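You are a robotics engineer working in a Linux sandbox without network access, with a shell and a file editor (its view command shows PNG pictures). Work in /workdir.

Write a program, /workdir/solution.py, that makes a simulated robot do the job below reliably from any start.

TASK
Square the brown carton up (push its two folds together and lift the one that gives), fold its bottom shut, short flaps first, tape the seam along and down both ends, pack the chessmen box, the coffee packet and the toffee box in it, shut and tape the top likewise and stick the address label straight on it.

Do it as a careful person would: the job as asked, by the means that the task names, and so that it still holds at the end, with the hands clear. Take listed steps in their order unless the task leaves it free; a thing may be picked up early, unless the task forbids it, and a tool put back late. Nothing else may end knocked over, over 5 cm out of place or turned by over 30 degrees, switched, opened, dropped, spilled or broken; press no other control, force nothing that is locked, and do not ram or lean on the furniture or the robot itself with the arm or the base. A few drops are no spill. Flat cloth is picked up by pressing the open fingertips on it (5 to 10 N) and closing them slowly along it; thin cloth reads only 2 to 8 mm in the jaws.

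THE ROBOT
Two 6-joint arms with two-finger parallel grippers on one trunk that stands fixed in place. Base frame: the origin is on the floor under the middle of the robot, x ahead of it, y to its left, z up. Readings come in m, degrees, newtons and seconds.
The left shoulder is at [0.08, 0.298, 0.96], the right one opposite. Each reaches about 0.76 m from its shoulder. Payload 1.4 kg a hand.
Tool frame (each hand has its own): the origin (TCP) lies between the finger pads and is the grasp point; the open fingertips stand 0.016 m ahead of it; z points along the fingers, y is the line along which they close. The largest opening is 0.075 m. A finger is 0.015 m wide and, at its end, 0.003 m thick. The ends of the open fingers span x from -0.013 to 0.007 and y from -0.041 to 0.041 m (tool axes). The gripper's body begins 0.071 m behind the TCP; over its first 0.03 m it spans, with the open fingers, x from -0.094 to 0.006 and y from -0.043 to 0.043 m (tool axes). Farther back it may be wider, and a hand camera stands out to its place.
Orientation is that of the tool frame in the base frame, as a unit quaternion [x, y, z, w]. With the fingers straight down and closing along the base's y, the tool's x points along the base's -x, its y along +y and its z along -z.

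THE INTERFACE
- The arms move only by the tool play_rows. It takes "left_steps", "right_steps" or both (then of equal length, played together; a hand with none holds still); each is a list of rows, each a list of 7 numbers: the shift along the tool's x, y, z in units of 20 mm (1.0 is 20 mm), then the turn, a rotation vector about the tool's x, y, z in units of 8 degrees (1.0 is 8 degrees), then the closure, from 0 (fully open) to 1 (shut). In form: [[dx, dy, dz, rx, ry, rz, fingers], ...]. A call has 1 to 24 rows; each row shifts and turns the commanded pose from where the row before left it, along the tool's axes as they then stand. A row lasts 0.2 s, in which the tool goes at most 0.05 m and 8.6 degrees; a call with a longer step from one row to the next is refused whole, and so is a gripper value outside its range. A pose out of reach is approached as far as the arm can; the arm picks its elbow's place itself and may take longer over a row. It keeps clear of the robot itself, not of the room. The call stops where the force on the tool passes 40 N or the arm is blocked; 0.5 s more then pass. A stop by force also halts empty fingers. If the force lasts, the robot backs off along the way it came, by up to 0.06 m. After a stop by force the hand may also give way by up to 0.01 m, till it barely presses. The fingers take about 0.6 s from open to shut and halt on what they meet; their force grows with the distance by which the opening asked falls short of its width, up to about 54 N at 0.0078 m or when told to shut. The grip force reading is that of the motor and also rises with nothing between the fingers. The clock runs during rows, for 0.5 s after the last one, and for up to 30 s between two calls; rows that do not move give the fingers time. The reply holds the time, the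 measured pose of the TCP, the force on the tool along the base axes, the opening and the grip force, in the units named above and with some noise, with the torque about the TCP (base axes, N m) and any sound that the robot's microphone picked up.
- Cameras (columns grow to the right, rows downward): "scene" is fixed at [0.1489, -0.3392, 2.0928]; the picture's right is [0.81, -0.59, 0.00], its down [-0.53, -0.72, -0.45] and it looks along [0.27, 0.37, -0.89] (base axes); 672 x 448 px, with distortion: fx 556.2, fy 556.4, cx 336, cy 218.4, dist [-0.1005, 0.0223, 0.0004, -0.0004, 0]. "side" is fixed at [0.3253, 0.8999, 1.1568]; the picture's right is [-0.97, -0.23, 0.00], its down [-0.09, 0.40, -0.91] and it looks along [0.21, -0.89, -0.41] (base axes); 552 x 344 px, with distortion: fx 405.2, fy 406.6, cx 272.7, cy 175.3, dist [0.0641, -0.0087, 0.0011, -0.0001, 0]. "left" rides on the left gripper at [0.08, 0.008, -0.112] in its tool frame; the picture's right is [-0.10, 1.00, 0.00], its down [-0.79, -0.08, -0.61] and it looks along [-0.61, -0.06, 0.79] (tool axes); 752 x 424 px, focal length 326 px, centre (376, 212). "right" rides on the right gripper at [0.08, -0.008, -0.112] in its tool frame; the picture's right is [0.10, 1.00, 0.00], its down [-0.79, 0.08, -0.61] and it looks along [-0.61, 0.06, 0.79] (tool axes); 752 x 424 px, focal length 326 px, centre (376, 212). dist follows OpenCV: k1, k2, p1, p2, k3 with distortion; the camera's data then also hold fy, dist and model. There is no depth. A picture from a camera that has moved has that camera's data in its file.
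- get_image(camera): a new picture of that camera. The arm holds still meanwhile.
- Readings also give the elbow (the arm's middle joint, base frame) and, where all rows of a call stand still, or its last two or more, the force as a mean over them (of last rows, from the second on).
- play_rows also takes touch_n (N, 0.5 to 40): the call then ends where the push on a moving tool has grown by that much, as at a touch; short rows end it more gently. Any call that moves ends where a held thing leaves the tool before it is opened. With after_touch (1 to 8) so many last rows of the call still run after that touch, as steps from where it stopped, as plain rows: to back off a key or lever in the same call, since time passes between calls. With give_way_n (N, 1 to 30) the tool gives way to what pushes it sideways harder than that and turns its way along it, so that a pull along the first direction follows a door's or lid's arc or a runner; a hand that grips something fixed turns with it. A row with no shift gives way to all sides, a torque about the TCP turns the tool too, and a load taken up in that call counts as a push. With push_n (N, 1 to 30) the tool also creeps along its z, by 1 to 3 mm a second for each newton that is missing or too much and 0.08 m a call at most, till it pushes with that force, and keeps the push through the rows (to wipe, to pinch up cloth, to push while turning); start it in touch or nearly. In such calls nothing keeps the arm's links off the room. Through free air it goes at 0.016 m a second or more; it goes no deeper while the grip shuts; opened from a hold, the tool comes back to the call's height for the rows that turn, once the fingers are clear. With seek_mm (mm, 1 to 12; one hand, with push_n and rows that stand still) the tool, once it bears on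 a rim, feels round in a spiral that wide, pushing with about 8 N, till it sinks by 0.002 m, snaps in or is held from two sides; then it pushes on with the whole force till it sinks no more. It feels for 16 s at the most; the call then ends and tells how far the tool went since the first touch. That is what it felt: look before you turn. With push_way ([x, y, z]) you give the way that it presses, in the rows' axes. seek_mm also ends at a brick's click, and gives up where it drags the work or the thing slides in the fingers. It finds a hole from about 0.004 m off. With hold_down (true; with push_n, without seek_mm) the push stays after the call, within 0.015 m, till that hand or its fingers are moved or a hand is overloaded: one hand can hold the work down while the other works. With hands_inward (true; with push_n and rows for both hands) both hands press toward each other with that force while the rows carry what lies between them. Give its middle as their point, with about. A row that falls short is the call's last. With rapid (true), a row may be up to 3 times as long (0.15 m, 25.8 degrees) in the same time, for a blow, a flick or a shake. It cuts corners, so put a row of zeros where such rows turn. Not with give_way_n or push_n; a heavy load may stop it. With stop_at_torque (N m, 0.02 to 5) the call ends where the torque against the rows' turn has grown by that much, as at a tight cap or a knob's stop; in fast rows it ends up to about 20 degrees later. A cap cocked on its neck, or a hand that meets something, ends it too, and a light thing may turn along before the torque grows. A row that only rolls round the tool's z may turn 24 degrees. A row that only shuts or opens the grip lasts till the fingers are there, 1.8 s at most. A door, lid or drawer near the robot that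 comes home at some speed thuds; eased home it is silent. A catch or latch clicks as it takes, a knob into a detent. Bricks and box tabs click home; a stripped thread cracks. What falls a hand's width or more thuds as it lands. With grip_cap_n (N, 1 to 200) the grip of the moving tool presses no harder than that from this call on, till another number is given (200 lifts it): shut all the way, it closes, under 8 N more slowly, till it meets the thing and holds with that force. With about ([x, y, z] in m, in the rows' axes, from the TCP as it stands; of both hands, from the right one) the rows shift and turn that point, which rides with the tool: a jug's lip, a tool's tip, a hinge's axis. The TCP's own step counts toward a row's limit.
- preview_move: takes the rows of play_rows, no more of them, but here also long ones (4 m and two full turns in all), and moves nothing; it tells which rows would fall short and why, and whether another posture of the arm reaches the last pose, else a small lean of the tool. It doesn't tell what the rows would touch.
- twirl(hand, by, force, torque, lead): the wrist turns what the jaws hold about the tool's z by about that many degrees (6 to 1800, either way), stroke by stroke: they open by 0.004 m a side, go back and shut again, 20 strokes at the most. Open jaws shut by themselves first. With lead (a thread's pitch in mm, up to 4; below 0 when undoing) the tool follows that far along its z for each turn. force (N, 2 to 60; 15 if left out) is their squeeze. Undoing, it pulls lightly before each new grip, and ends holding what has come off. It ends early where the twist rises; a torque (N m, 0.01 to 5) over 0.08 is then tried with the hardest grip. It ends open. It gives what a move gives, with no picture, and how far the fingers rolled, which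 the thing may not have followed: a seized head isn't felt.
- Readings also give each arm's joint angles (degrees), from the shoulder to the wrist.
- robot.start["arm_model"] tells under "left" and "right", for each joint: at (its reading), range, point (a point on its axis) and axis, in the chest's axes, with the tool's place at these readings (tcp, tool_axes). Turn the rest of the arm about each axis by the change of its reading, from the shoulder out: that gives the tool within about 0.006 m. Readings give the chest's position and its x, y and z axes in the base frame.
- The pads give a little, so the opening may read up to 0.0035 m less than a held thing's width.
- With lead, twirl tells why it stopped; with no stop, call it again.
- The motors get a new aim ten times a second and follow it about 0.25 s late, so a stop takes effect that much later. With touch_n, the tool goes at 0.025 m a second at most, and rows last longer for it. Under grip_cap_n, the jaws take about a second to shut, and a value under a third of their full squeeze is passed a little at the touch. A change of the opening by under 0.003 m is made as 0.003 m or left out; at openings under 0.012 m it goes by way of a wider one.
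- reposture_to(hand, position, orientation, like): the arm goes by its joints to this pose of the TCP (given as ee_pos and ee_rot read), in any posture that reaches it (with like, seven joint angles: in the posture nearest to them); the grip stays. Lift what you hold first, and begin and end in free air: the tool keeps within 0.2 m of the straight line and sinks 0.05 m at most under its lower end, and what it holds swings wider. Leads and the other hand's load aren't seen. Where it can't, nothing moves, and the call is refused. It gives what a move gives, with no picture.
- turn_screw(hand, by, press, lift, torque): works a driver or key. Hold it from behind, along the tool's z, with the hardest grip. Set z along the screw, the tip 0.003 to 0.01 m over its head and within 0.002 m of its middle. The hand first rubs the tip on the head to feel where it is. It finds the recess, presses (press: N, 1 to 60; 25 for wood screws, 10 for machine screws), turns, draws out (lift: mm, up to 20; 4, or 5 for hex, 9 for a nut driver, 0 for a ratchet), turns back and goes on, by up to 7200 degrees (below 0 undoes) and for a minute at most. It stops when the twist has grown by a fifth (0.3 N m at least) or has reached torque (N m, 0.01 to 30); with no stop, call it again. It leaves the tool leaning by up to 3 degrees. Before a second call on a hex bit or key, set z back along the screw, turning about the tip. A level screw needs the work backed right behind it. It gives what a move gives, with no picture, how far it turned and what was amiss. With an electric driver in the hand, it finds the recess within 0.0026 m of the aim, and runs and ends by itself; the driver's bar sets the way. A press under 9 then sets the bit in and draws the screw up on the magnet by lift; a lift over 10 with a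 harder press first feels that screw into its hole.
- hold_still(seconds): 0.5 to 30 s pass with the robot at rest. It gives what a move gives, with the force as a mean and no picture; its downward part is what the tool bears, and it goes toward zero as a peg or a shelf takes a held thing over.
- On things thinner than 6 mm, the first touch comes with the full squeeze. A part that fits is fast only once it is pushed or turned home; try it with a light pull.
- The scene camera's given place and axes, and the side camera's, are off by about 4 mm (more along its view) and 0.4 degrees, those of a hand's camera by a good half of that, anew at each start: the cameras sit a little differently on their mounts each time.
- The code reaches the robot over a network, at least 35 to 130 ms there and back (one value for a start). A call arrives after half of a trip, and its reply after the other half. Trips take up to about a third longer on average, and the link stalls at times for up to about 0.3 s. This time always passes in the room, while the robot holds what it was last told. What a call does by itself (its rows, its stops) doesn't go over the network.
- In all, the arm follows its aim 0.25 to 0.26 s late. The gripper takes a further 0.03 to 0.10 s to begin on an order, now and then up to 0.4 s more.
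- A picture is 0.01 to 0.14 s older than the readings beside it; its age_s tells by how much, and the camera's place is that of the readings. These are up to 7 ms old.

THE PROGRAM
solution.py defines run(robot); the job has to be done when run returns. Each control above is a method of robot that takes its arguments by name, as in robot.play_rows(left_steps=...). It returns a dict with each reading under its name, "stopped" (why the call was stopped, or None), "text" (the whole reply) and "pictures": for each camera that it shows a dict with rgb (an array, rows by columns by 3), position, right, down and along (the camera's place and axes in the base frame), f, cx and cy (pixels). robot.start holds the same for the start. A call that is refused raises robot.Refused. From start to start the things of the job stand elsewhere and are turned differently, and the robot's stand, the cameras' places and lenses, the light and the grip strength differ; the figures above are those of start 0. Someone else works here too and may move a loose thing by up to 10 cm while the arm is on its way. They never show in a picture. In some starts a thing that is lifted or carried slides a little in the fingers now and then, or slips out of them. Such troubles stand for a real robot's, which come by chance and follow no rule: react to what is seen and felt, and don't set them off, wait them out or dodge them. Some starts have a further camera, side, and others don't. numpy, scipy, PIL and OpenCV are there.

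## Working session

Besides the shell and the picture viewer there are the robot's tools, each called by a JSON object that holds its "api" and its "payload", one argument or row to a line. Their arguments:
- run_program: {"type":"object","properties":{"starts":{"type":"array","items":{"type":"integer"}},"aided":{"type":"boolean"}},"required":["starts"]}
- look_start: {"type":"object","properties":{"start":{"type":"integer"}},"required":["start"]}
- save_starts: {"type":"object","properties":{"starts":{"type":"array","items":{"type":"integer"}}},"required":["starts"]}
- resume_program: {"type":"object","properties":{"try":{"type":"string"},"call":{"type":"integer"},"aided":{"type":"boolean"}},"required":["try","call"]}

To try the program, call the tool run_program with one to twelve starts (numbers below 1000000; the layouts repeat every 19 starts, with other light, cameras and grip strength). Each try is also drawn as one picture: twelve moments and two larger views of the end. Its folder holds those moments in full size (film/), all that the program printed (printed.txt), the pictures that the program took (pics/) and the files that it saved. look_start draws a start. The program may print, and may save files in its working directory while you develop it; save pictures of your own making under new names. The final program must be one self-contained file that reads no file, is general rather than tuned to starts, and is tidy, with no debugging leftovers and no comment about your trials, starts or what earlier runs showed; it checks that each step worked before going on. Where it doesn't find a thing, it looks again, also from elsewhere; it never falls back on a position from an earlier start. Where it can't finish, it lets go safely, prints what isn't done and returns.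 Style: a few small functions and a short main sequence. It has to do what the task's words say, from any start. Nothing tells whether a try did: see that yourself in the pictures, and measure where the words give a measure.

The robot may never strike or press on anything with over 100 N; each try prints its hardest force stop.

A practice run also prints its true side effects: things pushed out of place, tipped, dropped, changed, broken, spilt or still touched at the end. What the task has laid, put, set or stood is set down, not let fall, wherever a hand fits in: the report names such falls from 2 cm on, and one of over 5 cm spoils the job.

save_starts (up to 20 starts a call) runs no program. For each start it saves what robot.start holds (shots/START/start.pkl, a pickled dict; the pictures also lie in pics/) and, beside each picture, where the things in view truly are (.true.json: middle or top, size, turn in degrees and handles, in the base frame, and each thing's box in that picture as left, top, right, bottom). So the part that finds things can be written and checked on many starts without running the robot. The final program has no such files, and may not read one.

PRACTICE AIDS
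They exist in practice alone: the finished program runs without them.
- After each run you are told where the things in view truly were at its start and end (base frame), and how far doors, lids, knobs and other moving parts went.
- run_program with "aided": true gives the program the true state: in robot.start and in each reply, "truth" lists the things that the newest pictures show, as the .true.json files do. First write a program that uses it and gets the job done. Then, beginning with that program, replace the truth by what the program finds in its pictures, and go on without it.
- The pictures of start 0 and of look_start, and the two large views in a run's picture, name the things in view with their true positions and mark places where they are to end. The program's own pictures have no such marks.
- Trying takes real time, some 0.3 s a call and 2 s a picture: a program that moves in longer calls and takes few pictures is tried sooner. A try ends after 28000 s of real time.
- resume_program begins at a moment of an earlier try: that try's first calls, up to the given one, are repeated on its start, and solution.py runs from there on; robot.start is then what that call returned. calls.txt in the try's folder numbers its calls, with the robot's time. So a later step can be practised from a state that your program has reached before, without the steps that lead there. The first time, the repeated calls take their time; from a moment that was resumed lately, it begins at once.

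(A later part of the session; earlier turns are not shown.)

```bash
cd /workdir; ls; ls runs 2>/dev/null | tail -20; cat src/55_goods.py
```

```text
__pycache__
exp
old
pics
runs
shots
solution.py
src
start0
tools
v
109_start159
109_start160
109_start161
109_start162
109_start163
110_start164
110_start165
110_start166
110_start167
110_start168
110_start169
110_start170
110_start183
110_start184
110_start185
110_start188
110_start189
111_start170
111_start185
111_start189


ANYWHERE = grid(range(24, 65, 4), range(-44, 77, 4), range(0, 180, 30))
ACROSS = (-0.034, 0.029, -0.003)


def unpacked(room):
    return sorted((name for name in GOODS if name in room.things), key=lambda name: room.things[name].pose[0, 3])


def brick_grip(good, azimuth, lean, along=0.0, tilt=0):
    """The tool's pose in a good's frame, with the jaws across its width."""
    return spun(Z, azimuth) @ pose((along, 0, good.size[2] / 2 - 0.006 - 0.00015 * max(lean, 0)), turn(X, tilt) @ leaning(0, lean))


def grips_on(room, name):
    """The hands and grips, with handicaps, that can take a good where it lies."""
    good = room.things[name]
    grips = [(hand, brick_grip(good, azimuth, lean, -end * (good.size[0] / 2 - 0.025), tilt), 0.4 * end + lean / 400 + abs(tilt) / 30)
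             for hand, azimuth, lean, end, tilt in product(HANDS, (0, 180), range(0, 51, 10), (0, 1), (0, -10, 10))]
    grips = [g for g in grips if room.body.arm[g[0]].solve(good.pose @ g[1])[1] > 3]
    return [(hand, grip, cost) for hand, grip, cost in grips if room.choose([({hand: from_above(grip, good.pose)}, 0, True)], (name,), 0.075)]


def upright(good, azimuth=0):
    """The grip for packing; it is off the middle, so that the good ends clear of the far short flap's sweep."""
    return brick_grip(good, azimuth, -1, good.size[0] / 4)


def packing_grip(room, name, good):
    """The upright grip in which the left hand can take a good, or None."""
    return room.choose([({"left": from_above(grip, good.pose)}, 0, grip) for grip in (upright(good), upright(good, 180))], (name, "resting"), 0.075, least=0.3)


def shift(b, room, name, places, wanted):
    """Put a good on one of these places where it is as wanted; tells whether there was one."""
    good = room.things[name]
    places = sorted((up(T, good.pose[2, 3]) for T in places), key=partial(effort, good.pose))
    grips = sorted(grips_on(room, name), key=lambda g: g[2])[:24]
    places = islice((T for T in places if room.spare(good.moved(T), (name,), 0.015) > 0.03 and wanted(good.moved(T))), 60 * bool(grips))
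    options = [({hand: from_above(grip, T, good.pose)}, cost + 0.2 * effort(T, good.pose), (hand, grip, T))
               for place in places for T in (place, place @ spun(Z, 180)) for hand, grip, cost in grips]
    chosen = room.choose(options, (name, "resting"), 0.075)
    if chosen:
        hand, grip, T = chosen
        pick(b, room, hand, name, grip)
        put(b, room, hand, T)
        find(b, room, name)
        rest(b, room, hand)
    return bool(chosen)


def touches_on(room, name, *poses):
    """The hands, with spots on its top, that can press on a good or the gun where it lies and in these further poses."""
    good = room.things[name]
    middle = good.size[2] / 2 * Z if name in GOODS else ROLL + 0.027 * Z
    touches = [(hand, middle + along * X) for along, hand in product((0, -0.025, 0.025), HANDS)]
    touches.sort(key=lambda touch: max(0.66, np.linalg.norm((at(good.pose, touch[1]) - room.body.arm[touch[0]].base)[:2])))
    return [(hand, spot) for hand, spot in touches if pressing(room, name, hand, spot, (good.pose, *poses))]


def draw(b, room, name, goal, hand, spot):
    """Drag a thing toward the goal: a good only so far that the creeping fingertip stays on it, and briskly where just the finger's back meets it."""
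    start = room.things[name].pose
    flat = name in GOODS and pressing(room, name, hand, spot, (start, goal))[0][2, 2] > -0.7
    limits = (0.04, 0.028) if flat else (0.12, 0.042) if name in GOODS else 1
    drag(b, room, name, blend(start, goal, 1 / max(1, *np.abs((inv(start) @ goal)[:2, 3]) / limits)), {hand: spot}, *((5, 0.2) if flat else (12, 0.06)))


def fetch(b, room, name, wanted):
    """Draw a thing that no hand can grip to where it is as wanted, with a fingertip on its top; tells whether there was a way."""
    good = room.things[name]
    least = min(0.005, room.spare(good, (name,)) - 0.003)
    for T in sorted(grid(range(-24, 13, 2), range(-16, 17, 2), [0]) @ good.pose, key=partial(effort, good.pose)) if touches_on(room, name) else ():
        way = [blend(good.pose, T, s) for s in (0.25, 0.5, 0.75, 1)]
        spare = [room.spare(good.moved(P), (name,)) for P in way]
        if spare[-1] > 0.025 and min(spare) > least and wanted(good.moved(T)) and (touches := touches_on(room, name, *way)):
            draw(b, room, name, T, *touches[0])
            return True
    return False


def lowered(carton, good, across, floor):
    """The left hand's pose with a good inside the open carton; near a wall it leans away from that."""
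    tilt = np.interp(across, (ACROSS[0], 0, ACROSS[1]), (-12, 0, 4.5))
    R = turn(X, tilt) @ turn(Y, -11 * ramp(floor, 0.09, 0.2))
    return carton.pose @ pose((-0.024, across, floor + good.size[2] / 2 + 0.0005 * abs(tilt) - RIM[1]), R) @ upright(good)


def stow(b, room, name):
    """Set a good down in the open carton: the second goes beside the first and the third on top of both."""
    good, count = room.things[name], len(room.packed)
    floor = max(below.size[2] for below in room.packed) if count == 2 else 0
    pick(b, room, "left", name, packing_grip(room, name, good))
    room.travel("left", lowered(room.things["carton"], good, 0, 0.21), keep=0.02, speed=0.15, rest=1)
    inside, over = partial(lowered, confirm(b, room, "carton"), good), max(0.055, floor + 0.03)
    way = [inside(0, 0.2), inside(0, 0.14), inside(0, 0.09)]
    b.move(left=way, speed=0.08)
    for across in (ACROSS[count], ACROSS[count] + 0.006):
        b.move(left=[inside(across, over), inside(across, floor)], speed=0.05)
        check(b, room, "down")
        if b.lag("left")[2] < 0.012:
            let_go(b, room, "left", good.size[1] + 0.007)
            room.packed.append(room.things.pop(name))
            return b.move(left=[back(b.goal["left"].T, 0.04), *way[::-1]], speed=0.08)
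        b.move(left=inside(across, over), speed=0.08)
    b.move(left=way[::-1], speed=0.08)
    raise Trouble(f"the {name} doesn't go down in the carton")


def easy_to_grip(room, name, good):
    return len(grips_on(room.besides(**{name: good}), name)) > 4


def give_way(b, room, name, other):
    """Move the other good away from the line between this one and the middle of the table."""
    line = np.linspace(room.things[name].pose[:3, 3], (0.42, 0, TABLE), 12)

    def away(good):
        return distances(line, good.solid()).min() > 0.12 and easy_to_grip(room, other, good)

    if not grips_on(room, other):
        return fetch(b, room, other, partial(easy_to_grip, room, other))
    return not away(room.things[other]) and shift(b, room, other, ANYWHERE, away)


def pack(b, room, name):
    """Slide the open carton aside, get a good to where the left hand can take it upright, and stow it."""
    def handy(good, slack=0.01):
        return all(packing_grip(room, name, good.moved(pose((x, y, 0)) @ good.pose)) is not None for x, y in set(product((slack, -slack), repeat=2)))

    for _ in range(20 * (name in room.things)):
        bring(b, room, room.places["packing"].pose)
        if handy(room.things[name], 0):
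            return stow(b, room, name)
        require(shift(b, room, name, grid(range(26, 55, 2), range(-6, 31, 2), range(0, 180, 20)), handy)
                or not easy_to_grip(room, name, room.things[name]) and fetch(b, room, name, partial(easy_to_grip, room, name))
                or any(give_way(b, room, name, other) for other in unpacked(room) if other != name), f"the {name} is out of reach")
    require(name not in room.things, f"the {name} doesn't stay where it is put")
```

```bash
cd /workdir; cat tools/env.py; cat src/10_motion.py
```

```text
import sys,glob; sys.path.insert(0,'/workdir/tools')
from common import *
from mont import mont
for f in sorted(glob.glob('/workdir/src/*.py')): exec(compile(open(f).read(),f,'exec'))
class Fake:
    Refused=ValueError
    def __init__(s,n): s.start=pickle.load(open(f'/workdir/shots/{n}/start.pkl','rb'))
def truth0(s):
    T={}
    for c in ['scene','left','right','side']:
        for t in json.load(open(f'/workdir/shots/{s}/pics/000_{c}.true.json'))['things']: T[t['name']]=t
    return T
def line(im,pic,P,col=(0,255,0),closed=True,s=1):
    P=np.array(P); 
    if closed: P=np.vstack([P,P[:1]])
    for a,c in zip(P,P[1:]):
        uv=project(pic,np.linspace(a,c,12))
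        for u,v in zip(uv,uv[1:]):
            if abs(u).max()<3000 and abs(v).max()<3000: cv2.line(im,tuple((((u+.5)*s-.5)*16).astype(int)),tuple((((v+.5)*s-.5)*16).astype(int)),col,1,cv2.LINE_AA,4)
def rect(t,z=None):
    T=pose(t['centre'],turn(Z,t['yaw'])); a,c,h=np.array(t['size'])/2
    return at(T,[[a,c,h],[-a,c,h],[-a,-c,h],[a,-c,h]])
def draw(view,boxes,col=(0,255,0),im=None,local=False):
    if im is None: im=np.clip(view.rgb[:,:,::-1]*(0.6+0.4*view.free[...,None]),0,255).astype(np.uint8).copy()
    B=boxes if local else view.local(boxes)
    w,n=outline(view,B,2)
    for u in view.pixels(w@B.reshape(-1,3)):
        if 0<=u[0]<im.shape[1]-1 and 0<=u[1]<im.shape[0]-1: im[int(round(u[1])),int(round(u[0]))]=col
    return im
def rd(r,h): return pose(r[h+'_ee_pos'],Rot.from_quat(r[h+'_ee_rot']).as_matrix())
def jq(r,h): return np.array(r[h+'_joint angles'])[[0,1,3,4,5,6]]
def vec(T): return np.r_[T[:3,3]*1000,np.degrees(Rot.from_matrix(T[:3,:3]).as_rotvec())]
def flat0(s):
    T=truth0(s)
    return true_carton(T)[0]
def runpics(run,cam=None):
    """Views of a run's own pictures, hand cameras corrected by begin()'s offsets."""
    d=sorted(glob.glob(f'/workdir/runs/{run}*'))[0]; b=begin(Fake(16)); out=[]
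    files=[f for f in sorted(glob.glob(d+'/pics/*.png'),key=lambda f:int(os.path.basename(f).split('_')[0])) if '/000_' not in f]
    L=pickle.load(open(d+'/log.pkl','rb')); files=files[-sum(r['name']=='get_image' for r in L):]
    for r in L:
        if 'left_ee_pos' in r: b.now=r
        if r['name']=='get_image':
            f=files.pop(0); p=loadpic(f); c=r['args']['camera']
            if c in HANDS:
                T=b.tool(c)@inv(b.read(c))@View(p).given; p.update(position=T[:3,3],right=T[:3,0],down=T[:3,1],along=T[:3,2])
            p.update(file=f,cam=c,now=b.now,truth={t['name']:t for t in r.get('truth') or []})
            if cam in(None,c): out.append(p)
    return out
def startviews(s):
    b=Body(Fake(s)); b.picture=lambda c:b.now['pictures'][c]
    return b,[View(b,c) for c in b.mount]
def draw(view,boxes,col=(0,255,0),im=None):
    if im is None: im=np.clip(170*view.rgb[:,:,::-1]*(1-0.5*view.hidden[...,None]*[1,1,0]),0,255).astype(np.uint8).copy()
    B=view.local(boxes); w,n=outline(view,B,2)
    for u in view.pixels(w@B.reshape(-1,3)):
        if 0<=u[0]<im.shape[1]-1 and 0<=u[1]<im.shape[0]-1: cv2.circle(im,(int(round(u[0])),int(round(u[1]))),1,col,-1)
    return im
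def sheet(ims,cols,w=500,f='/workdir/v/a.png'):
    ims=[cv2.resize(i,(w,int(w*i.shape[0]/i.shape[1])),interpolation=cv2.INTER_AREA) for i in ims]; h=max(i.shape[0] for i in ims)
    S=np.zeros((h*-(-len(ims)//cols),w*cols,3),np.uint8)
    for k,i in enumerate(ims): S[k//cols*h:k//cols*h+i.shape[0],k%cols*w:k%cols*w+w]=i
    cv2.imwrite(f,S)
def true_things(T):
    out={}
    for n,m in MODELS.items():
        t=T.get(dict(gun='red tape gun',label='address label').get(n,n))
        if n=='carton': P,a,f=true_carton(T); out[n]=Carton(P,a,*f)
        elif t: out[n]=m.moved(pose(t['centre'],turn(Z,t['yaw']+90*(n=='label')))@pose((-0.093,-0.017,0) if n=='gun' else (0,0,0)))
    return out
def err(a,t):
    D=a.pose[:3,:3]@t.pose[:3,:3].T; return np.r_[(a.pose-t.pose)[:3,3]*1000,(np.degrees(np.arctan2(D[1,0],D[0,0]))+90)%180-90]
def runviews(d,b=None):
    """Views of a whole run's pictures."""
    d='/workdir/runs/'+d; s=int(d.split('start')[1]); b=b or Body(Fake(s%19)); out=[]; T=truth0(s%19)
    files=sorted(glob.glob(d+'/pics/*.png'),key=lambda f:int(os.path.basename(f).split('_')[0]))
    L=pickle.load(open(d+'/log.pkl','rb')); files=files[-sum(r['name']=='get_image' for r in L):]
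    for r in L:
        if 'left_ee_pos' in r: b.now=r
        if r['name']=='get_image':
            f=files.pop(0); b.picture=lambda c:loadpic(f); out.append(View(b,r['args']['camera'])); out[-1].file=f
            T.update({t['name']:t for t in r.get('truth') or []})
    return b,out,T
def survey68(s):
    C=pickle.load(open('/workdir/v/cal68.pkl','rb'))[s]; b=Body(Fake(s))
    for h in HANDS: b.arm[h].offset,b.arm[h].shift=C[0][h]
    b.mount=C[1]; b,V,T=runviews(f'068_start{s}',b); return b,V,T,Carton(C[2],2)
def world(s):
    b=Body(Fake(s)); C=pickle.load(open('/workdir/v/cal68.pkl','rb'))[s]; room=Room(b)
    for h in HANDS: b.arm[h].adjust(C[0][h][0],np.r_[C[0][h][1],0,0,0])
    W=pickle.load(open('/workdir/v/worlds.pkl','rb'))[s]
    room.things={n:Carton(P,2) if n=='carton' else MODELS[n].moved(P) if n in MODELS else Thing(P,p) for n,(P,p) in W.items()}
    room.things['chessmen box']=true_things(truth0(s))['chessmen box']
    room.things['feeder']=Thing(room.things['label'].pose,FEEDER)
    return b,room
def why(room,ways,skip=('carton','gun',*GOODS),gap=0.075):
    out=[]
    for h,P in ways.items():
        g=room.gauge(h,(*skip,*HANDS),gap); out.append(h[0]+': '+' '.join(f"{min(m,80-abs(q[4]-90)):.0f}/{min(99,g(q)*1000):.0f}" for q,m in map(room.body.arm[h].solve,P)))
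    return ' | '.join(out)
def moment(run,n):
    """Body and room of a run after call n, the views of the look that ends there, and the truth."""
    d=sorted(glob.glob(f'/workdir/runs/{run}*'))[0]; st=revive(pickle.loads(pickle.load(open(d+'/states.pkl','rb'))[n]))
    [a.adjust(a.offset,np.r_[a.shift,0,0,0]) for a in st["body"]["arm"].values() if hasattr(a,"shift")]
    b=object.__new__(Body); vars(b).update(st['body']); room=Room(b); vars(room).update(st['room'])
    L=pickle.load(open(d+'/log.pkl','rb')); I=[r for r in L if r['name']=='get_image']
    files=sorted(glob.glob(d+'/pics/*.png'),key=lambda f:int(os.path.basename(f).split('_')[0]))[-len(I):]; V=[]; T={}
    for r in L:
        if r['n']>n: break
        if 'left_ee_pos' in r: b.now=r
        T.update({t['name']:t for t in r.get('truth') or []})
        V=V+[(r['args']['camera'],files[[i['n'] for i in I].index(r['n'])])] if r['name']=='get_image' and files else []
    views=[]
    for c,f in V: b.picture=lambda c:loadpic(f); views.append(View(b,c)); views[-1].file=f
    b.robot=type('R',(),dict(truth=list(T.values()),n=n)); return b,room,views,T
def crop(view,p,r=0.2,w=330,im=None):
    """A square cut-out around a point."""
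    im=cv2.imread(view.file) if im is None else im; u=view.project(np.array(p,float)); s=view.focal[0]*r/view.local(p)[2]
    return cv2.warpAffine(im,np.array([[2*s/w,0,u[0]-s],[0,2*s/w,u[1]-s]]),(w,w),flags=cv2.WARP_INVERSE_MAP|cv2.INTER_CUBIC)
def crops(moments,r=0.2,w=330,name='carton',cols=None):
    ims=[]
    for run,n in moments:
        b,room,V,T=moment(run,n); t=truly(b,name) or room.things[name]
        ims+=[cv2.putText(crop(v,t.pose[:3,3],r,w),f'{run[-2:]} #{n} {v.camera}',(3,12),0,0.45,(0,255,255),1) for v in V]
    sheet(ims,cols or len(V),w)
def calls(run,a,z):
    d=sorted(glob.glob(f'/workdir/runs/{run}*'))[0]
    return [r for r in pickle.load(open(d+'/log.pkl','rb')) if a<=r['n']<=z]
_world=world
def world(s):
    if s<19: return _world(s)
    st=revive(pickle.load(open(f'/workdir/v/states/{s}.pkl','rb'))); b=Body(Fake(s%19)); vars(b).update(st['body']); room=Room(b); vars(room).update(st['room'])
    room.things={n:MODELS[n].moved(t.pose) if n in MODELS else t for n,t in room.things.items()}
    return b,room
def plan(room,extra=(),s=600):
    """Top view."""
    im=np.full((int(0.9*s),int(1.4*s),3),255,np.uint8); px=lambda p:np.int32(np.c_[(0.85-p[:,1])*s,(1-p[:,0])*s])
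    for x in np.arange(0.2,1,0.1): cv2.putText(im,f'{x:.1f}',(0,int((1-x)*s)+4),0,0.35,(0,0,0))
    for y in np.arange(-0.5,0.85,0.1): cv2.putText(im,f'{y:.1f}',(int((0.85-y)*s)-8,10),0,0.35,(0,0,0))
    for col,D in (((0,160,0),room.places),((0,0,0),room.things),((0,0,255),dict(enumerate(extra)))):
        for n,t in D.items():
            for B in t.solid(): cv2.polylines(im,[cv2.convexHull(px(B))],True,col,1)
            cv2.putText(im,str(n)[:4],tuple(px(t.solid()[0]).mean(0).astype(int)-[12,0]),0,0.35,col)
    return im
import re
from contextlib import suppress
from functools import lru_cache, partial
from itertools import combinations, islice, product
from types import SimpleNamespace

import cv2
import numpy as np
from scipy.ndimage import maximum_filter1d
from scipy.spatial.distance import cdist
from scipy.spatial.transform import Rotation as Rot

HANDS = ("left", "right")
X, Y, Z = np.eye(3)


class Trouble(Exception):
    """A step didn't work."""


def require(condition, otherwise):
    if not condition:
        raise Trouble(otherwise)
    return condition


def unit(v):
    v = np.asarray(v, float)
    return v / np.linalg.norm(v)


def pose(p=(0, 0, 0), R=np.eye(3)):
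    T = np.eye(4)
    T[:3, :3], T[:3, 3] = R, p
    return T


def turn(axis, degrees):
    return Rot.from_rotvec(unit(axis) * np.radians(degrees)).as_matrix()


def nudge(x):
    """A pose from a shift and a rotation vector in degrees."""
    return pose(x[:3], Rot.from_rotvec(np.radians(x[3:6])).as_matrix())


def aim(z, x):
    """The tool's axes with the fingers along z and the camera's side toward x."""
    z = unit(z)
    y = unit(np.cross(z, x))
    return np.column_stack([np.cross(y, z), y, z])


def at(T, p):
    return np.asarray(p, float) @ T[:3, :3].T + T[:3, 3]


inv = np.linalg.inv
DOWN = aim(-Z, -X)


def apart(A, B):
    """The distance and the angle (degrees) between two poses."""
    return np.linalg.norm(A[:3, 3] - B[:3, 3]), np.degrees(Rot.from_matrix(A[:3, :3].T @ B[:3, :3]).magnitude())


def blend(A, B, s):
    w = Rot.from_matrix(A[:3, :3].T @ B[:3, :3]).as_rotvec()
    return pose(A[:3, 3] + s * (B[:3, 3] - A[:3, 3]), A[:3, :3] @ Rot.from_rotvec(s * w).as_matrix())


class Arm:
    """Closed-form kinematics of one arm. Joint angles are in degrees; the true ones differ from the readings, and the arm sits a little off its place."""

    STIFFNESS = np.radians([230, 230, 230, 12, 12, 12])
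    WEIGHTS, SAG = np.array([0, 12.8, 8.8, 4.4, 0, 8.8]), np.array([0, 0.047, 0.055, 0.25, 0.25, 0])

    def __init__(self, model, chest):
        base, shoulder, _, elbow, wrist, bend, _ = np.array(model["point"]) + chest
        q, tool = np.radians(model["at"]), pose(model["tcp"] + np.array(chest), np.array(model["tool_axes"]).T)
        self.range = np.delete(model["range"], 2, axis=0)
        self.base, self.side = np.r_[base[:2], shoulder[2]], np.sign(model["axis"][0][2])
        self.inset, self.upper, self.fore = (np.linalg.norm(d) for d in (shoulder - self.base, elbow - shoulder, wrist - elbow))
        self.crook = q[1] + q[3] - np.arccos((wrist - elbow)[2] / self.fore)
        link = unit(np.cross(model["axis"][4], model["axis"][5]))
        link *= (bend - wrist) @ link
        self.link, self.centre = np.linalg.norm(link), at(inv(tool), wrist + link)
        self.adjust(np.zeros(6), np.zeros(6))

    def adjust(self, offset, seat):
        self.offset, self.seat = offset, pose(self.base) @ nudge(seat) @ spun(Y, -0.7) @ pose(-self.base)
        self.unseat = inv(self.seat)

    def chain(self, q):
        """The tool's pose, and a point on each joint's axis with that axis."""
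        a = np.radians(q)
        out = np.array([np.cos(a[0]), self.side * np.sin(a[0]), 0])
        across = np.array([-out[1], out[0], 0])
        upper, fore, link, bend = (np.sin(t) * out + np.cos(t) * Z for t in (a[1], a[1] + a[2] - self.crook, a[1:4].sum(), a[1:4].sum() + np.pi / 2))
        base, shoulder, elbow, wrist, centre = self.base + np.cumsum([0 * Z, self.inset * out, self.upper * upper, self.fore * fore, self.link * link], axis=0)
        z = np.sin(a[4]) * link + self.side * np.cos(a[4]) * across
        y = np.sin(a[4]) * across - self.side * np.cos(a[4]) * link
        c, s = np.cos(a[5]), self.side * np.sin(a[5])
        R = np.column_stack([c * bend + s * y, c * y - s * bend, z])
        axes = np.array([self.side * Z, across, across, across, self.side * bend, self.side * z])
        return self.seat @ pose(centre - R @ self.centre, R), at(self.seat, [base, shoulder, elbow, wrist, centre, centre]), axes @ self.seat[:3, :3].T

    def solve(self, T):
        """Joint angles for a tool pose, and how many degrees they keep from their limits (below 0: out of reach)."""
        T = self.unseat @ T
        reach = at(T, self.centre) - self.base
        yaw = np.arctan2(reach[1], reach[0])
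        out, across = np.array([[np.cos(yaw), np.sin(yaw), 0], [-np.sin(yaw), np.cos(yaw), 0]])
        z = T[:3, 2]
        pitch = np.pi - np.arctan2(z @ out, -z[2])
        bend = np.cos(pitch) * out - np.sin(pitch) * Z
        r, h = reach @ out - self.inset - self.link * np.sin(pitch), reach[2] - self.link * np.cos(pitch)
        cosine = (r * r + h * h - self.upper ** 2 - self.fore ** 2) / (2 * self.upper * self.fore)
        elbow = np.arccos(np.clip(cosine, -1, 0.995))
        shoulder = np.arctan2(r, h) - np.arctan2(self.fore * np.sin(elbow), self.upper + self.fore * np.cos(elbow))
        roll = self.side * np.arctan2(-T[:3, 1] @ bend, T[:3, 0] @ bend)
        q = np.degrees([self.side * yaw, shoulder, elbow + self.crook, pitch - shoulder - elbow - self.crook, np.arccos(np.clip(self.side * z @ across, -1, 1)), roll])
        read = q - self.offset
        return q, min((read - self.range[:, 0]).min(), (self.range[:, 1] - read).min(), (0.985 - cosine) * 150)

    def droop(self, q):
        """How far each joint gives, unread, under the weight of the links beyond it."""
        T, points, axes = self.chain(q)
        levers = np.vstack([(points[:-1] + points[1:]) / 2, at(T, (-0.035, 0, -0.11))]) - points[:, None]
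        torque = np.triu(levers[..., 0] * axes[:, 1:2] - levers[..., 1] * axes[:, :1]) @ self.WEIGHTS
        return self.SAG * torque + 0.1 * np.tanh(torque / 0.15)

    def sense(self, T):
        """The true joint angles at which the robot reads this pose."""
        q = self.solve(self.seat @ T)[0] + self.offset
        return q + self.droop(q)

    def jacobian(self, q):
        T, points, axes = self.chain(q)
        return np.vstack([np.cross(axes, T[:3, 3] - points).T, axes.T])

    def order(self, T, wrench):
        """The pose to command so that the soft arm is truly at T while it exerts this force and torque."""
        q, margin = self.solve(T)
        limits = self.range.T + [[1, 1, 18, 1, 1, 1], [-1] * 6]
        require(margin > 0 or np.less(apart(self.chain(np.clip(q, *limits + self.offset))[0], T), (0.016, 6)).all(), "a pose is out of reach")
        q = q - self.offset - self.droop(q) + wrench @ self.jacobian(q) / self.STIFFNESS
        return self.unseat @ self.chain(np.clip(q, *limits))[0]


class Step:
    """A pose of the tool with the force that a point of the tool exerts there."""

    def __init__(self, T, force=(0, 0, 0), point=(0, 0, 0.016)):
        self.T, self.wrench = T, np.r_[force, np.cross(T[:3, :3] @ point, force)]

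    def toward(self, other, s):
        step = Step(blend(self.T, other.T, s))
        step.wrench = self.wrench + s * (other.wrench - self.wrench)
        return step


def camera_pose(picture):
    return pose(picture["position"], Rot.from_matrix(np.column_stack([picture[k] for k in ("right", "down", "along")])).as_matrix())


def short_steps(lines):
    """The hands' poses after the first ones, with others between them where a step is too long for a row."""
    for last, line in zip(lines, lines[1:]):
        n = 1 + int(max(max(np.array(apart(last[h], line[h])) / (0.048, 8.4)) for h in line))
        yield from ({h: blend(last[h], line[h], (k + 1) / n) for h in line} for k in range(n))


def row(A, B, closure):
    D = inv(A) @ B
    return np.r_[D[:3, 3] / 0.02, Rot.from_matrix(D[:3, :3]).as_rotvec(degrees=True) / 8, closure].tolist()


class Body:
    """Moves both hands through true poses and keeps the latest readings."""

    def __init__(self, robot):
        self.robot, self.now, self.heard, self.clamped, self.astray = robot, robot.start, "", {}, set()
        self.arm = {h: Arm(self.now["arm_model"][h], self.now["chest position"]) for h in HANDS}
        self.told = {h: self.read(h) for h in HANDS}
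        self.goal = {h: Step(self.tool(h)) for h in HANDS}
        self.closure = {h: 0.0 for h in HANDS}
        self.load = {h: (0, np.zeros(3)) for h in HANDS}
        self.lens = {h: inv(self.told[h]) @ camera_pose(self.now["pictures"][h]) for h in HANDS}
        self.mount = {camera: np.zeros(6) for camera in self.now["pictures"]}

    def read(self, hand):
        return pose(self.now[hand + "_ee_pos"], Rot.from_quat(self.now[hand + "_ee_rot"]).as_matrix())

    def joints(self, hand):
        return self.arm[hand].sense(self.read(hand))

    def tool(self, hand):
        return self.arm[hand].chain(self.joints(hand))[0]

    def lag(self, hand):
        return (self.tool(hand) - self.goal[hand].T)[:3, 3]

    def opening(self, hand):
        return self.now[hand + "_opening"]

    def holds(self, hand):
        return self.opening(hand) > 0.8 * self.clamped[hand] - 0.001

    def picture(self, camera):
        return self.robot.get_image(camera=camera)["pictures"][camera]

    def order(self, hand, step):
        weight, centre = self.load[hand]
        return self.arm[hand].order(step.T, step.wrench + Step(step.T, weight * Z, centre).wrench)

    def play(self, tracks, **options):
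        """Play the steps, one a row where they are short enough. Losing touch with what isn't clamped doesn't end them."""
        lines = [{h: self.order(h, step) for h, step in zip(tracks, steps)} for steps in zip(*tracks.values())]
        while lines:
            lines = list(short_steps([self.told, *lines]))
            rows = {h + "_steps": [row(a[h], b[h], self.closure[h]) for a, b in zip([self.told, *lines], lines[:24])] for h in tracks}
            self.now = self.robot.play_rows(**rows, **options)
            self.heard += str(self.now.get("heard", ""))
            why = self.now["stopped"] or next((f"{k}: {v}" for k, v in self.now.items() if "out of reach" in k), None)
            self.told.update(lines[:24][-1])
            if why:
                self.told, self.astray = {h: self.read(h) for h in HANDS}, set(HANDS)
                print("   stop:", why[:70])  # dbg
            if why and "left the tool" not in why or not all(map(self.holds, self.clamped)):
                self.goal = {h: Step(self.tool(h)) for h in HANDS}
                self.clamped = {h: width * self.holds(h) for h, width in self.clamped.items()}
                raise Trouble(why or "a thing has slipped from the fingers")
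            lines = lines[int(re.search(r"row (\d+)|$", why)[1] or 1) if why else 24:]
        self.goal.update({h: track[-1] for h, track in tracks.items()})

    def move(self, speed=0.15, spin=35, rest=0, **ways):
        """Each named hand goes straight through its poses or steps; the hands keep time with each other."""
        ways = {h: [self.goal[h]] + [s if isinstance(s, Step) else Step(s) for s in (w if isinstance(w, list) else [w])] for h, w in ways.items()}
        tracks = {h: [] for h in ways}
        for i in range(1, max(map(len, ways.values()))):
            legs = {h: (w[min(i - 1, len(w) - 1)], w[min(i, len(w) - 1)]) for h, w in ways.items()}
            seconds = max(max(np.array(apart(a.T, b.T)) / (speed, spin)) + np.linalg.norm(a.wrench[:3] - b.wrench[:3]) / 20 for a, b in legs.values())
            n = max(1, int(np.ceil(seconds / 0.2 - 1e-6)))
            for h, (a, b) in legs.items():
                tracks[h] += [a.toward(b, (k + 1) / n) for k in range(n)]
        self.play({h: t + t[-1:] * rest for h, t in tracks.items()})

    def pair(self, steps, **pace):
        """Both hands go through steps that are given side by side."""
        self.move(**dict(zip(HANDS, map(list, zip(*steps)))), **pace)

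    def swing(self, hand, way, speed=0.2, spin=38, rest=0):
        """Go through these joint angles on straight lines of the joints."""
        arm, track = self.arm[hand], []
        for q0, q1 in zip(way, way[1:]):
            poses = [arm.chain(q)[0] for q in np.linspace(q0, q1, 11)]
            n = int(np.ceil(50 * max(max(d / speed, a / spin) for d, a in map(apart, poses, poses[1:])))) or 1
            track += [Step(arm.chain(q)[0]) for q in np.linspace(q0, q1, n + 1)[1:]]
        if hand in self.astray:
            self.play({hand: track[:2]})
            self.realign(hand)
            track = track[2:] or track[-1:]
        self.play({hand: track + track[-1:] * rest})

    def realign(self, hand):
        """A stop leaves the commanded pose uncertain; in free air it can be set anew."""
        T = self.told[hand]
        self.astray.discard(hand)
        self.now = self.robot.reposture_to(hand=hand, position=T[:3, 3].tolist(), orientation=Rot.from_matrix(T[:3, :3]).as_quat().tolist(), like=list(self.now[hand + "_joint angles"]))

    def wait(self, seconds):
        self.now = self.robot.hold_still(seconds=seconds)

    def grip(self, hand, closure, rows=1, **options):
        self.closure[hand] = closure
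        self.clamped.pop(hand, None)
        self.play({hand: [self.goal[hand]] * rows}, **options)


TIP = 0.016


def tip(p, R, point=(0, 0, TIP)):
    """The tool pose that puts this point of the tool at p."""
    return pose(np.asarray(p) - R @ point, R)


def up(T, height):
    return pose(height * Z) @ T


def back(T, distance):
    return T @ pose(-distance * Z)


def spun(axis, degrees):
    return pose(R=turn(axis, degrees))


def leaning(azimuth, lean, tilt=0):
    """Tool axes with the fingers pointing down and toward an azimuth, the camera behind and below them."""
    return turn(Z, azimuth) @ turn(Y, -lean) @ turn(X, tilt) @ DOWN
```

```bash
cd /workdir; cat src/15_room.py src/30_hand.py
```

```text
def hand_balls():
    """Balls (x, y, z, radius, finger's side) that fill the gripper, in its tool frame."""
    balls = [(x, y, -0.084, 0.015, 0) for x in np.linspace(-0.082, -0.006, 5) for y in np.linspace(-0.031, 0.031, 4)]
    balls += [(-0.044, 0, z, 0.03, 0) for z in (-0.115, -0.14, -0.166)]
    balls += [(x, 0, -0.126, 0.007, 0) for x in (0, 0.02, 0.04, 0.06)] + [(0.09, 0, -0.126, 0.021, 0)]
    for depth in (0.002, 0.012, 0.024, 0.036, 0.048, 0.06, 0.074):
        r, back = 0.0015 + 0.12 * depth, -0.001 - 0.7 * depth - 5.5 * depth ** 2
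        balls += [(x, side * r, TIP - depth, r, side) for side in (-1, 1) for x in np.linspace(0.007 - r, back, 2 + int(depth / 0.015))]
    return np.array(balls)


HAND = hand_balls()


CUBE = np.array([[i, j, k] for i in (0, 1) for j in (0, 1) for k in (0, 1)])
EDGES = np.array([(a, a | bit) for a in range(8) for bit in (1, 2, 4) if not a & bit])


def block(x, y, z):
    """The corners of a box with these spans."""
    return np.where(CUBE, [x[1], y[1], z[1]], [x[0], y[0], z[0]]).astype(float)


TRUNK = np.array([block((-0.12, 0.16), (-0.47, 0.47), (0.79, 0.877)), block((-0.08, 0), (-0.04, 0.04), (0.87, 2))]
                 + [block((0.02, 0.12), (y - 0.045, y + 0.045), (0.87, 1)) for y in (-0.3, 0.3)])


def balls(arm, q, gap):
    """Centres and radii of balls that fill the hand, wrist and forearm."""
    T, points, axes = arm.chain(q)
    elbow, wrist, centre = points[2:5]
    behind, beam = -arm.side * axes[4], 0.88 * (elbow - wrist) + 0.22 * np.cross(axes[1], elbow - wrist)
    links = [centre + 0.07 * behind, (centre + wrist) / 2 + 0.055 * behind, *np.linspace(wrist, wrist + beam, 7), elbow]
    return np.vstack([at(T, HAND[:, :3] + np.outer(HAND[:, 4], gap / 2 * Y)), links]), np.r_[HAND[:, 3], [0.037] * len(links)]


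def upper_arm(arm, q):
    return np.linspace(*arm.chain(q)[1][1:3], 7)


def hulls(arm, q, gap):
    """Convex shapes that hold the fingers, the hand and the links."""
    centres, radii = balls(arm, q, gap)
    T, points, _ = arm.chain(q)
    cubes = np.r_[centres, points[1:2]][:, None] + np.r_[radii + 0.005, 0.045][:, None, None] * (2 * CUBE - 1) @ T[:3, :3].T
    hand, links = cubes[:len(HAND)], cubes[len(HAND):]
    return [part.reshape(-1, 3) for part in (hand[HAND[:, 4] < 0], hand[HAND[:, 4] > 0], hand[:23], hand[23:28], np.r_[hand[22:23], links[:3]], links[2:-1], links[-2:])]


def distances(points, boxes):
    """How far each point lies outside each box."""
    sides = boxes[:, [4, 2, 1]] - boxes[:, :1]
    size = np.linalg.norm(sides, axis=2)
    axes = sides / size[..., None]
    d = np.abs((points @ axes.reshape(-1, 3).T).reshape(len(points), -1, 3) - np.einsum("bij,bj->bi", axes, boxes.mean(1))) - size / 2
    return np.linalg.norm(np.maximum(d, 0), axis=2) + np.minimum(d.max(2), 0)


LATTICE = np.prod(1 - np.abs(np.array(list(product(np.linspace(0, 1, 5), repeat=3)))[:, None] - CUBE), axis=2)


def between(thing, boxes):
    """The distance between a thing and some boxes."""
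    return min(distances((LATTICE @ a).reshape(-1, 3), b).min() for a, b in ((thing.solid(), boxes), (boxes, thing.solid())))


class Thing:
    """Boxes in a frame of their own; the first so many of them show in its colour."""

    def __init__(self, T, parts, colour=None, coloured=None):
        self.pose, self.parts, self.colour, self.coloured = T, np.reshape(parts, (-1, 8, 3)), colour, coloured
        self.size = np.ptp(self.parts[0], axis=0)

    def boxes(self):
        return at(self.pose, self.parts)

    solid = boxes

    def moved(self, T):
        return Thing(T, self.parts, self.colour, self.coloured)

    def varied(self, x):
        return self.moved(self.pose @ nudge(x))

    def spread(self):
        """How far the thing may be from its known pose when it slides and turns on the table."""
        across = np.abs(self.pose[2, :3]).round()
        return np.r_[0.00001 + 0.015 * (1 - across), 0.001 + 8 * across]


class Room:
    """What stands around the robot, the places planned for the work, and ways that keep clear."""

    def __init__(self, body):
        self.body, self.packed, self.lost, self.sealed, self.fold_height = body, [], set(), False, 0.0013
        self.things, self.places, self.held, self.homes, self.seen = {}, {}, {}, {}, {}

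    def besides(self, **things):
        """This room with some things added or replaced, for planning."""
        room = Room(self.body)
        room.things = {**self.things, **things}
        return room

    def spare(self, thing, skip=(), overhang=0.0):
        """The room that a thing would have on the table."""
        points = thing.solid().reshape(-1, 3)
        low, high = self.things["table"].parts[0, [0, 7], :2]
        others = np.concatenate([t.solid() for name, t in self.things.items() if name not in (*skip, "table")])
        return min(between(thing, others), np.minimum(points[:, :2] - low, high - points[:, :2]).min() + overhang)

    def shape(self, hand, q, gap=None):
        arm = self.body.arm[hand]
        centres, radii = balls(arm, q, self.body.opening(hand) if gap is None else gap)
        if hand in self.held:
            name, grip = self.held[hand]
            centres = np.vstack([centres, *at(arm.chain(q)[0] @ inv(grip), LATTICE[::4] @ self.things[name].parts)])
        return centres, np.pad(radii, (0, len(centres) - len(radii)))

    def gauge(self, hand, skip=(), gap=None):
        """A function that tells the room left around this arm at given joint angles."""
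        skip = (*skip, *(name for name, _ in self.held.values()))
        boxes = np.concatenate([thing.boxes() for name, thing in self.things.items() if name not in skip])
        other = HANDS[hand == "left"]
        posture = self.body.arm[other].solve(REST[other])[0] if "resting" in skip else self.body.joints(other)
        theirs, sizes = map(np.concatenate, zip(self.shape(other, posture), (upper_arm(self.body.arm[other], posture), [0.07] * 7)))

        def clearance(q):
            centres, radii = self.shape(hand, q, gap)
            if "fingers" in skip:
                radii[:len(HAND)][HAND[:, 2] > -0.04] = -1
            upper = upper_arm(self.body.arm[hand], q)
            own = min((distances(centres, TRUNK).min(1) - radii).min(), (cdist(centres[:28], upper).min(1) - radii[:28]).min() - 0.042)
            if own < 0.04:
                read, fat = balls(self.body.arm[hand], q - self.body.arm[hand].offset, gap or 0)
                own = min(own, (distances(at(self.body.arm[hand].unseat, read), TRUNK).min(1) - fat).min() - 0.009)
            near = min((distances(centres, boxes).min(1) - radii).min(), 4 * own)
            return near if other in skip else min(near, (cdist(centres, theirs) - radii[:, None] - sizes).min() - 0.025 * ("resting" in skip))
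        return clearance

    def choose(self, options, skip, gap, fits=None, least=0.15):
        """Of options (poses by hand, handicap, result), the result of the one that the arms take most easily, or None.

        An option's ease runs from 0 to 1; fits(result) may lower it."""
        gauge = lru_cache(partial(self.gauge, skip=skip if "resting" in skip else (*skip, *HANDS), gap=gap))
        best, chosen = -np.inf, None
        for ways, handicap, result in sorted(options, key=lambda option: option[1]):
            ease, needed, postures = 1, max(least, best + handicap), []
            for hand, T in ((h, T) for h, poses in ways.items() for T in poses if ease > needed):
                q, margin = self.body.arm[hand].solve(T)
                ease = min(ease, margin / 15, (80 - abs(q[4] - 90)) / 15)
                postures.append((hand, q))
            for hand, q in postures:
                ease = min(ease, gauge(hand)(q) / 0.015) if ease > needed else ease
            ease = min(ease, fits(result)) if fits and ease > needed else ease
            if ease > needed:
                best, chosen = ease - handicap, result
                self.ease = (round(float(ease), 2), round(float(handicap), 2))  # dbg
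        return chosen

    def travel(self, hand, T, keep=0.025, skip=(), **pace):
        """Take the hand to a pose through free air."""
        arm = self.body.arm[hand]
        clearance = self.gauge(hand, skip, max(self.body.opening(hand), 0.075 * (1 - self.body.closure[hand])))
        for margin in (keep, keep / 2, keep / 5):
            way = find_way(arm, clearance, self.body.goal[hand].T, T, margin)
            if way:
                return self.body.swing(hand, way, **pace)
            print("   travel", hand, "lacks", margin)  # dbg
        raise Trouble(f"there is no free way for the {hand} hand")


LEVERS = np.radians([0.4, 0.4, 0.35, 0.25, 0.2, 0.12])


def find_way(arm, clearance, start, goal, keep):
    """Joint angles between which straight moves keep clear, found by growing a tree from either end."""
    rng = np.random.default_rng(0)
    ends = np.array([arm.solve(start)[0], arm.solve(goal)[0]])
    tight = np.array([clearance(q) for q in ends]) - 0.003

    def free(a, b):
        qs = rng.permutation(np.linspace(a, b, 2 + int(np.abs(a - b) @ LEVERS / 0.015)))
        return all(clearance(q) >= min(keep, *(tight + 0.12 * np.abs(ends - q) @ LEVERS)) for q in qs)

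    if free(*ends):
        return list(ends)
    trees = [[[q]] for q in ends]
    for n in range(600):
        tree, other = trees[n % 2], trees[1 - n % 2]
        branch = tree[-1] if n < 8 else tree[rng.integers(len(tree))]
        spread = rng.normal(0, rng.uniform(0.2, 1), 6) * (n >= 8)
        q, margin = arm.solve(pose(0.04 * Z + 0.08 * spread[:3]) @ arm.chain(branch[-1])[0] @ nudge(spread * [0, 0, 0, 20, 20, 20]))
        if margin > 3 and free(branch[-1], q):
            tree.append(branch + [q])
            nearest = min(other, key=lambda b: np.abs(b[-1] - q) @ LEVERS)
            for mate in (nearest, other[-1]):
                if free(q, mate[-1]):
                    way = (tree[-1] + mate[::-1])[::1 - n % 2 * 2]
                    for k in range(len(way) - 2, 0, -1):
                        if free(way[k - 1], way[k + 1]):
                            del way[k]
                    return way
    return None


def grid(xs, ys, yaws):
    """Poses on the floor's plan; x and y are in centimetres."""
    turns = [turn(Z, yaw) for yaw in yaws]
    return [pose((x / 100, y / 100, 0), R) for x, y, R in product(xs, ys, turns)]


def effort(A, B):
    """A handicap for going from one pose to another."""
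    return 3 * np.linalg.norm((A - B)[:2, 3]) + 0.25 * np.linalg.norm((A - B)[:3, :3])


def set_on(thing, T, lift=0.0):
    """The thing in this pose, but at the height where it rests on the table."""
    return thing.moved(up(T, TABLE + lift - thing.moved(T).boxes()[..., 2].min()))


def footprint(T, *spans):
    """A place on the table, as rectangles around a pose."""
    return Thing(up(T, TABLE - T[2, 3]), [block(x, y, (0, 0.15)) for x, y in spans])


def confirm(b, room, name, views=None):
    """Make sure, with the hand close by, that a thing is still where it was."""
    before = room.things[name]
    if not locate(room, name, views or look(b), [before]):
        room.lost.add(name)
        raise Trouble(f"the {name} is out of sight")
    require(effort(before.pose, room.things[name].pose) < 0.1, f"the {name} has moved")
    return room.things[name]


def clamp(b, hand, width, force=200):
    b.grip(hand, 1, 6, grip_cap_n=force)
    require(0.85 * width - 0.002 < b.opening(hand) < width + 0.006, f"the {hand} hand has no proper grip")
    b.clamped[hand] = b.opening(hand)


def let_go(b, room, hand, gap):
    room.held.pop(hand, None)
    b.load[hand] = (0, Z)
    b.grip(hand, max(0, 1 - gap / 0.075), 3)


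def pick(b, room, hand, name, grip):
    """Take the gun or a good from above and lift it a little. A good that is as wide in the jaws as it should be high lies on its side."""
    weight, force = (2, 16) if name in GOODS else (3, 200)
    b.closure[hand] = 0 if name in GOODS else 0.3
    room.travel(hand, up(room.things[name].pose @ grip, 0.055), keep=0.02, rest=1)
    thing = confirm(b, room, name)
    b.move(**{hand: [up(thing.pose @ grip, 0.05), thing.pose @ grip]}, speed=0.07)
    try:
        clamp(b, hand, thing.size[1], force)
    except Trouble:
        if name in GOODS and abs(b.opening(hand) - thing.size[2]) < 0.005:
            room.things[name] = set_on(brick(thing.size[[0, 2, 1]], thing.colour), thing.pose)
        raise
    check(b, room, "gripped")
    room.homes.setdefault(name, thing.pose)
    room.lost.add(name)
    room.held[hand], b.load[hand] = (name, grip), (weight, at(inv(grip), thing.parts.mean((0, 1))))
    b.move(**{hand: up(thing.pose @ grip, 0.025)}, speed=0.08)


def put(b, room, hand, T):
    name, grip = room.held[hand]
    thing = set_on(room.things[name], T)
    room.travel(hand, up(thing.pose @ grip, 0.025), keep=0.015, speed=0.15)
    b.move(**{hand: thing.pose @ grip}, speed=0.05)
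    check(b, room, "put")
    room.things[name] = thing
    let_go(b, room, hand, thing.size[1] + 0.03)
    b.move(**{hand: up(thing.pose @ grip, 0.055)}, speed=0.1)


def from_above(grip, *poses):
    return [up(T @ grip, z) for T in poses for z in (0.055, 0)]


def pressing(room, name, hand, spot, poses):
    """The hand's poses with the edge of its shut fingers on a spot of a thing in these poses, or None."""
    side, options = 1 if hand == "left" else -1, []
    for azimuth, tilt, facing in product(range(-30, 121, 15), (25, 40, 62) if name in GOODS else (25, 40, 52, 62), (1, -1)):
        R = turn(Z, -side * azimuth) @ turn(Y, -tilt) @ turn(Z, 90 * facing) @ DOWN
        way = [tip(at(T, spot), R, (0, -0.003 * facing, TIP)) for T in poses]
        options.append(({hand: way + [back(way[0], 0.03), back(way[-1], 0.03)]}, tilt / 150 + abs(azimuth - 75) / 300, way))
    return room.choose(options, ("fingers", name), gap=0)


def drag(b, room, name, goal, spots, force, speed=0.06):
    """Slide a thing toward the goal by fingertips on these spots of it, pressed down with this force."""
    thing, ways = room.things[name], {}
    poses = [blend(thing.pose, goal, s) for s in np.linspace(0, 1, 5)]
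    for hand, spot in spots.items():
        ways[hand] = require(pressing(room, name, hand, spot, poses), f"the {name} is out of reach")
        b.closure[hand] = 1
        room.travel(hand, back(ways[hand][0], 0.03), keep=0.02, rest=1)
    confirm(b, room, name)
    room.things[name] = thing.moved(goal)
    b.move(**{h: [w[0], Step(w[0], -force * Z)] for h, w in ways.items()}, speed=0.06)
    b.move(**{h: [Step(B, force * (0.5 * unit((B - A)[:3, 3] + 1e-4 * Z) - Z)) for A, B in zip(w, w[1:])] for h, w in ways.items()}, speed=speed)
    check(b, room, "dragged")
    b.move(**{h: [w[-1], back(w[-1], 0.03)] for h, w in ways.items()}, speed=0.08, rest=1)
    find(b, room, name, *(thing.moved(T) for T in poses[::-1]))
    rest(b, room, *spots)
```

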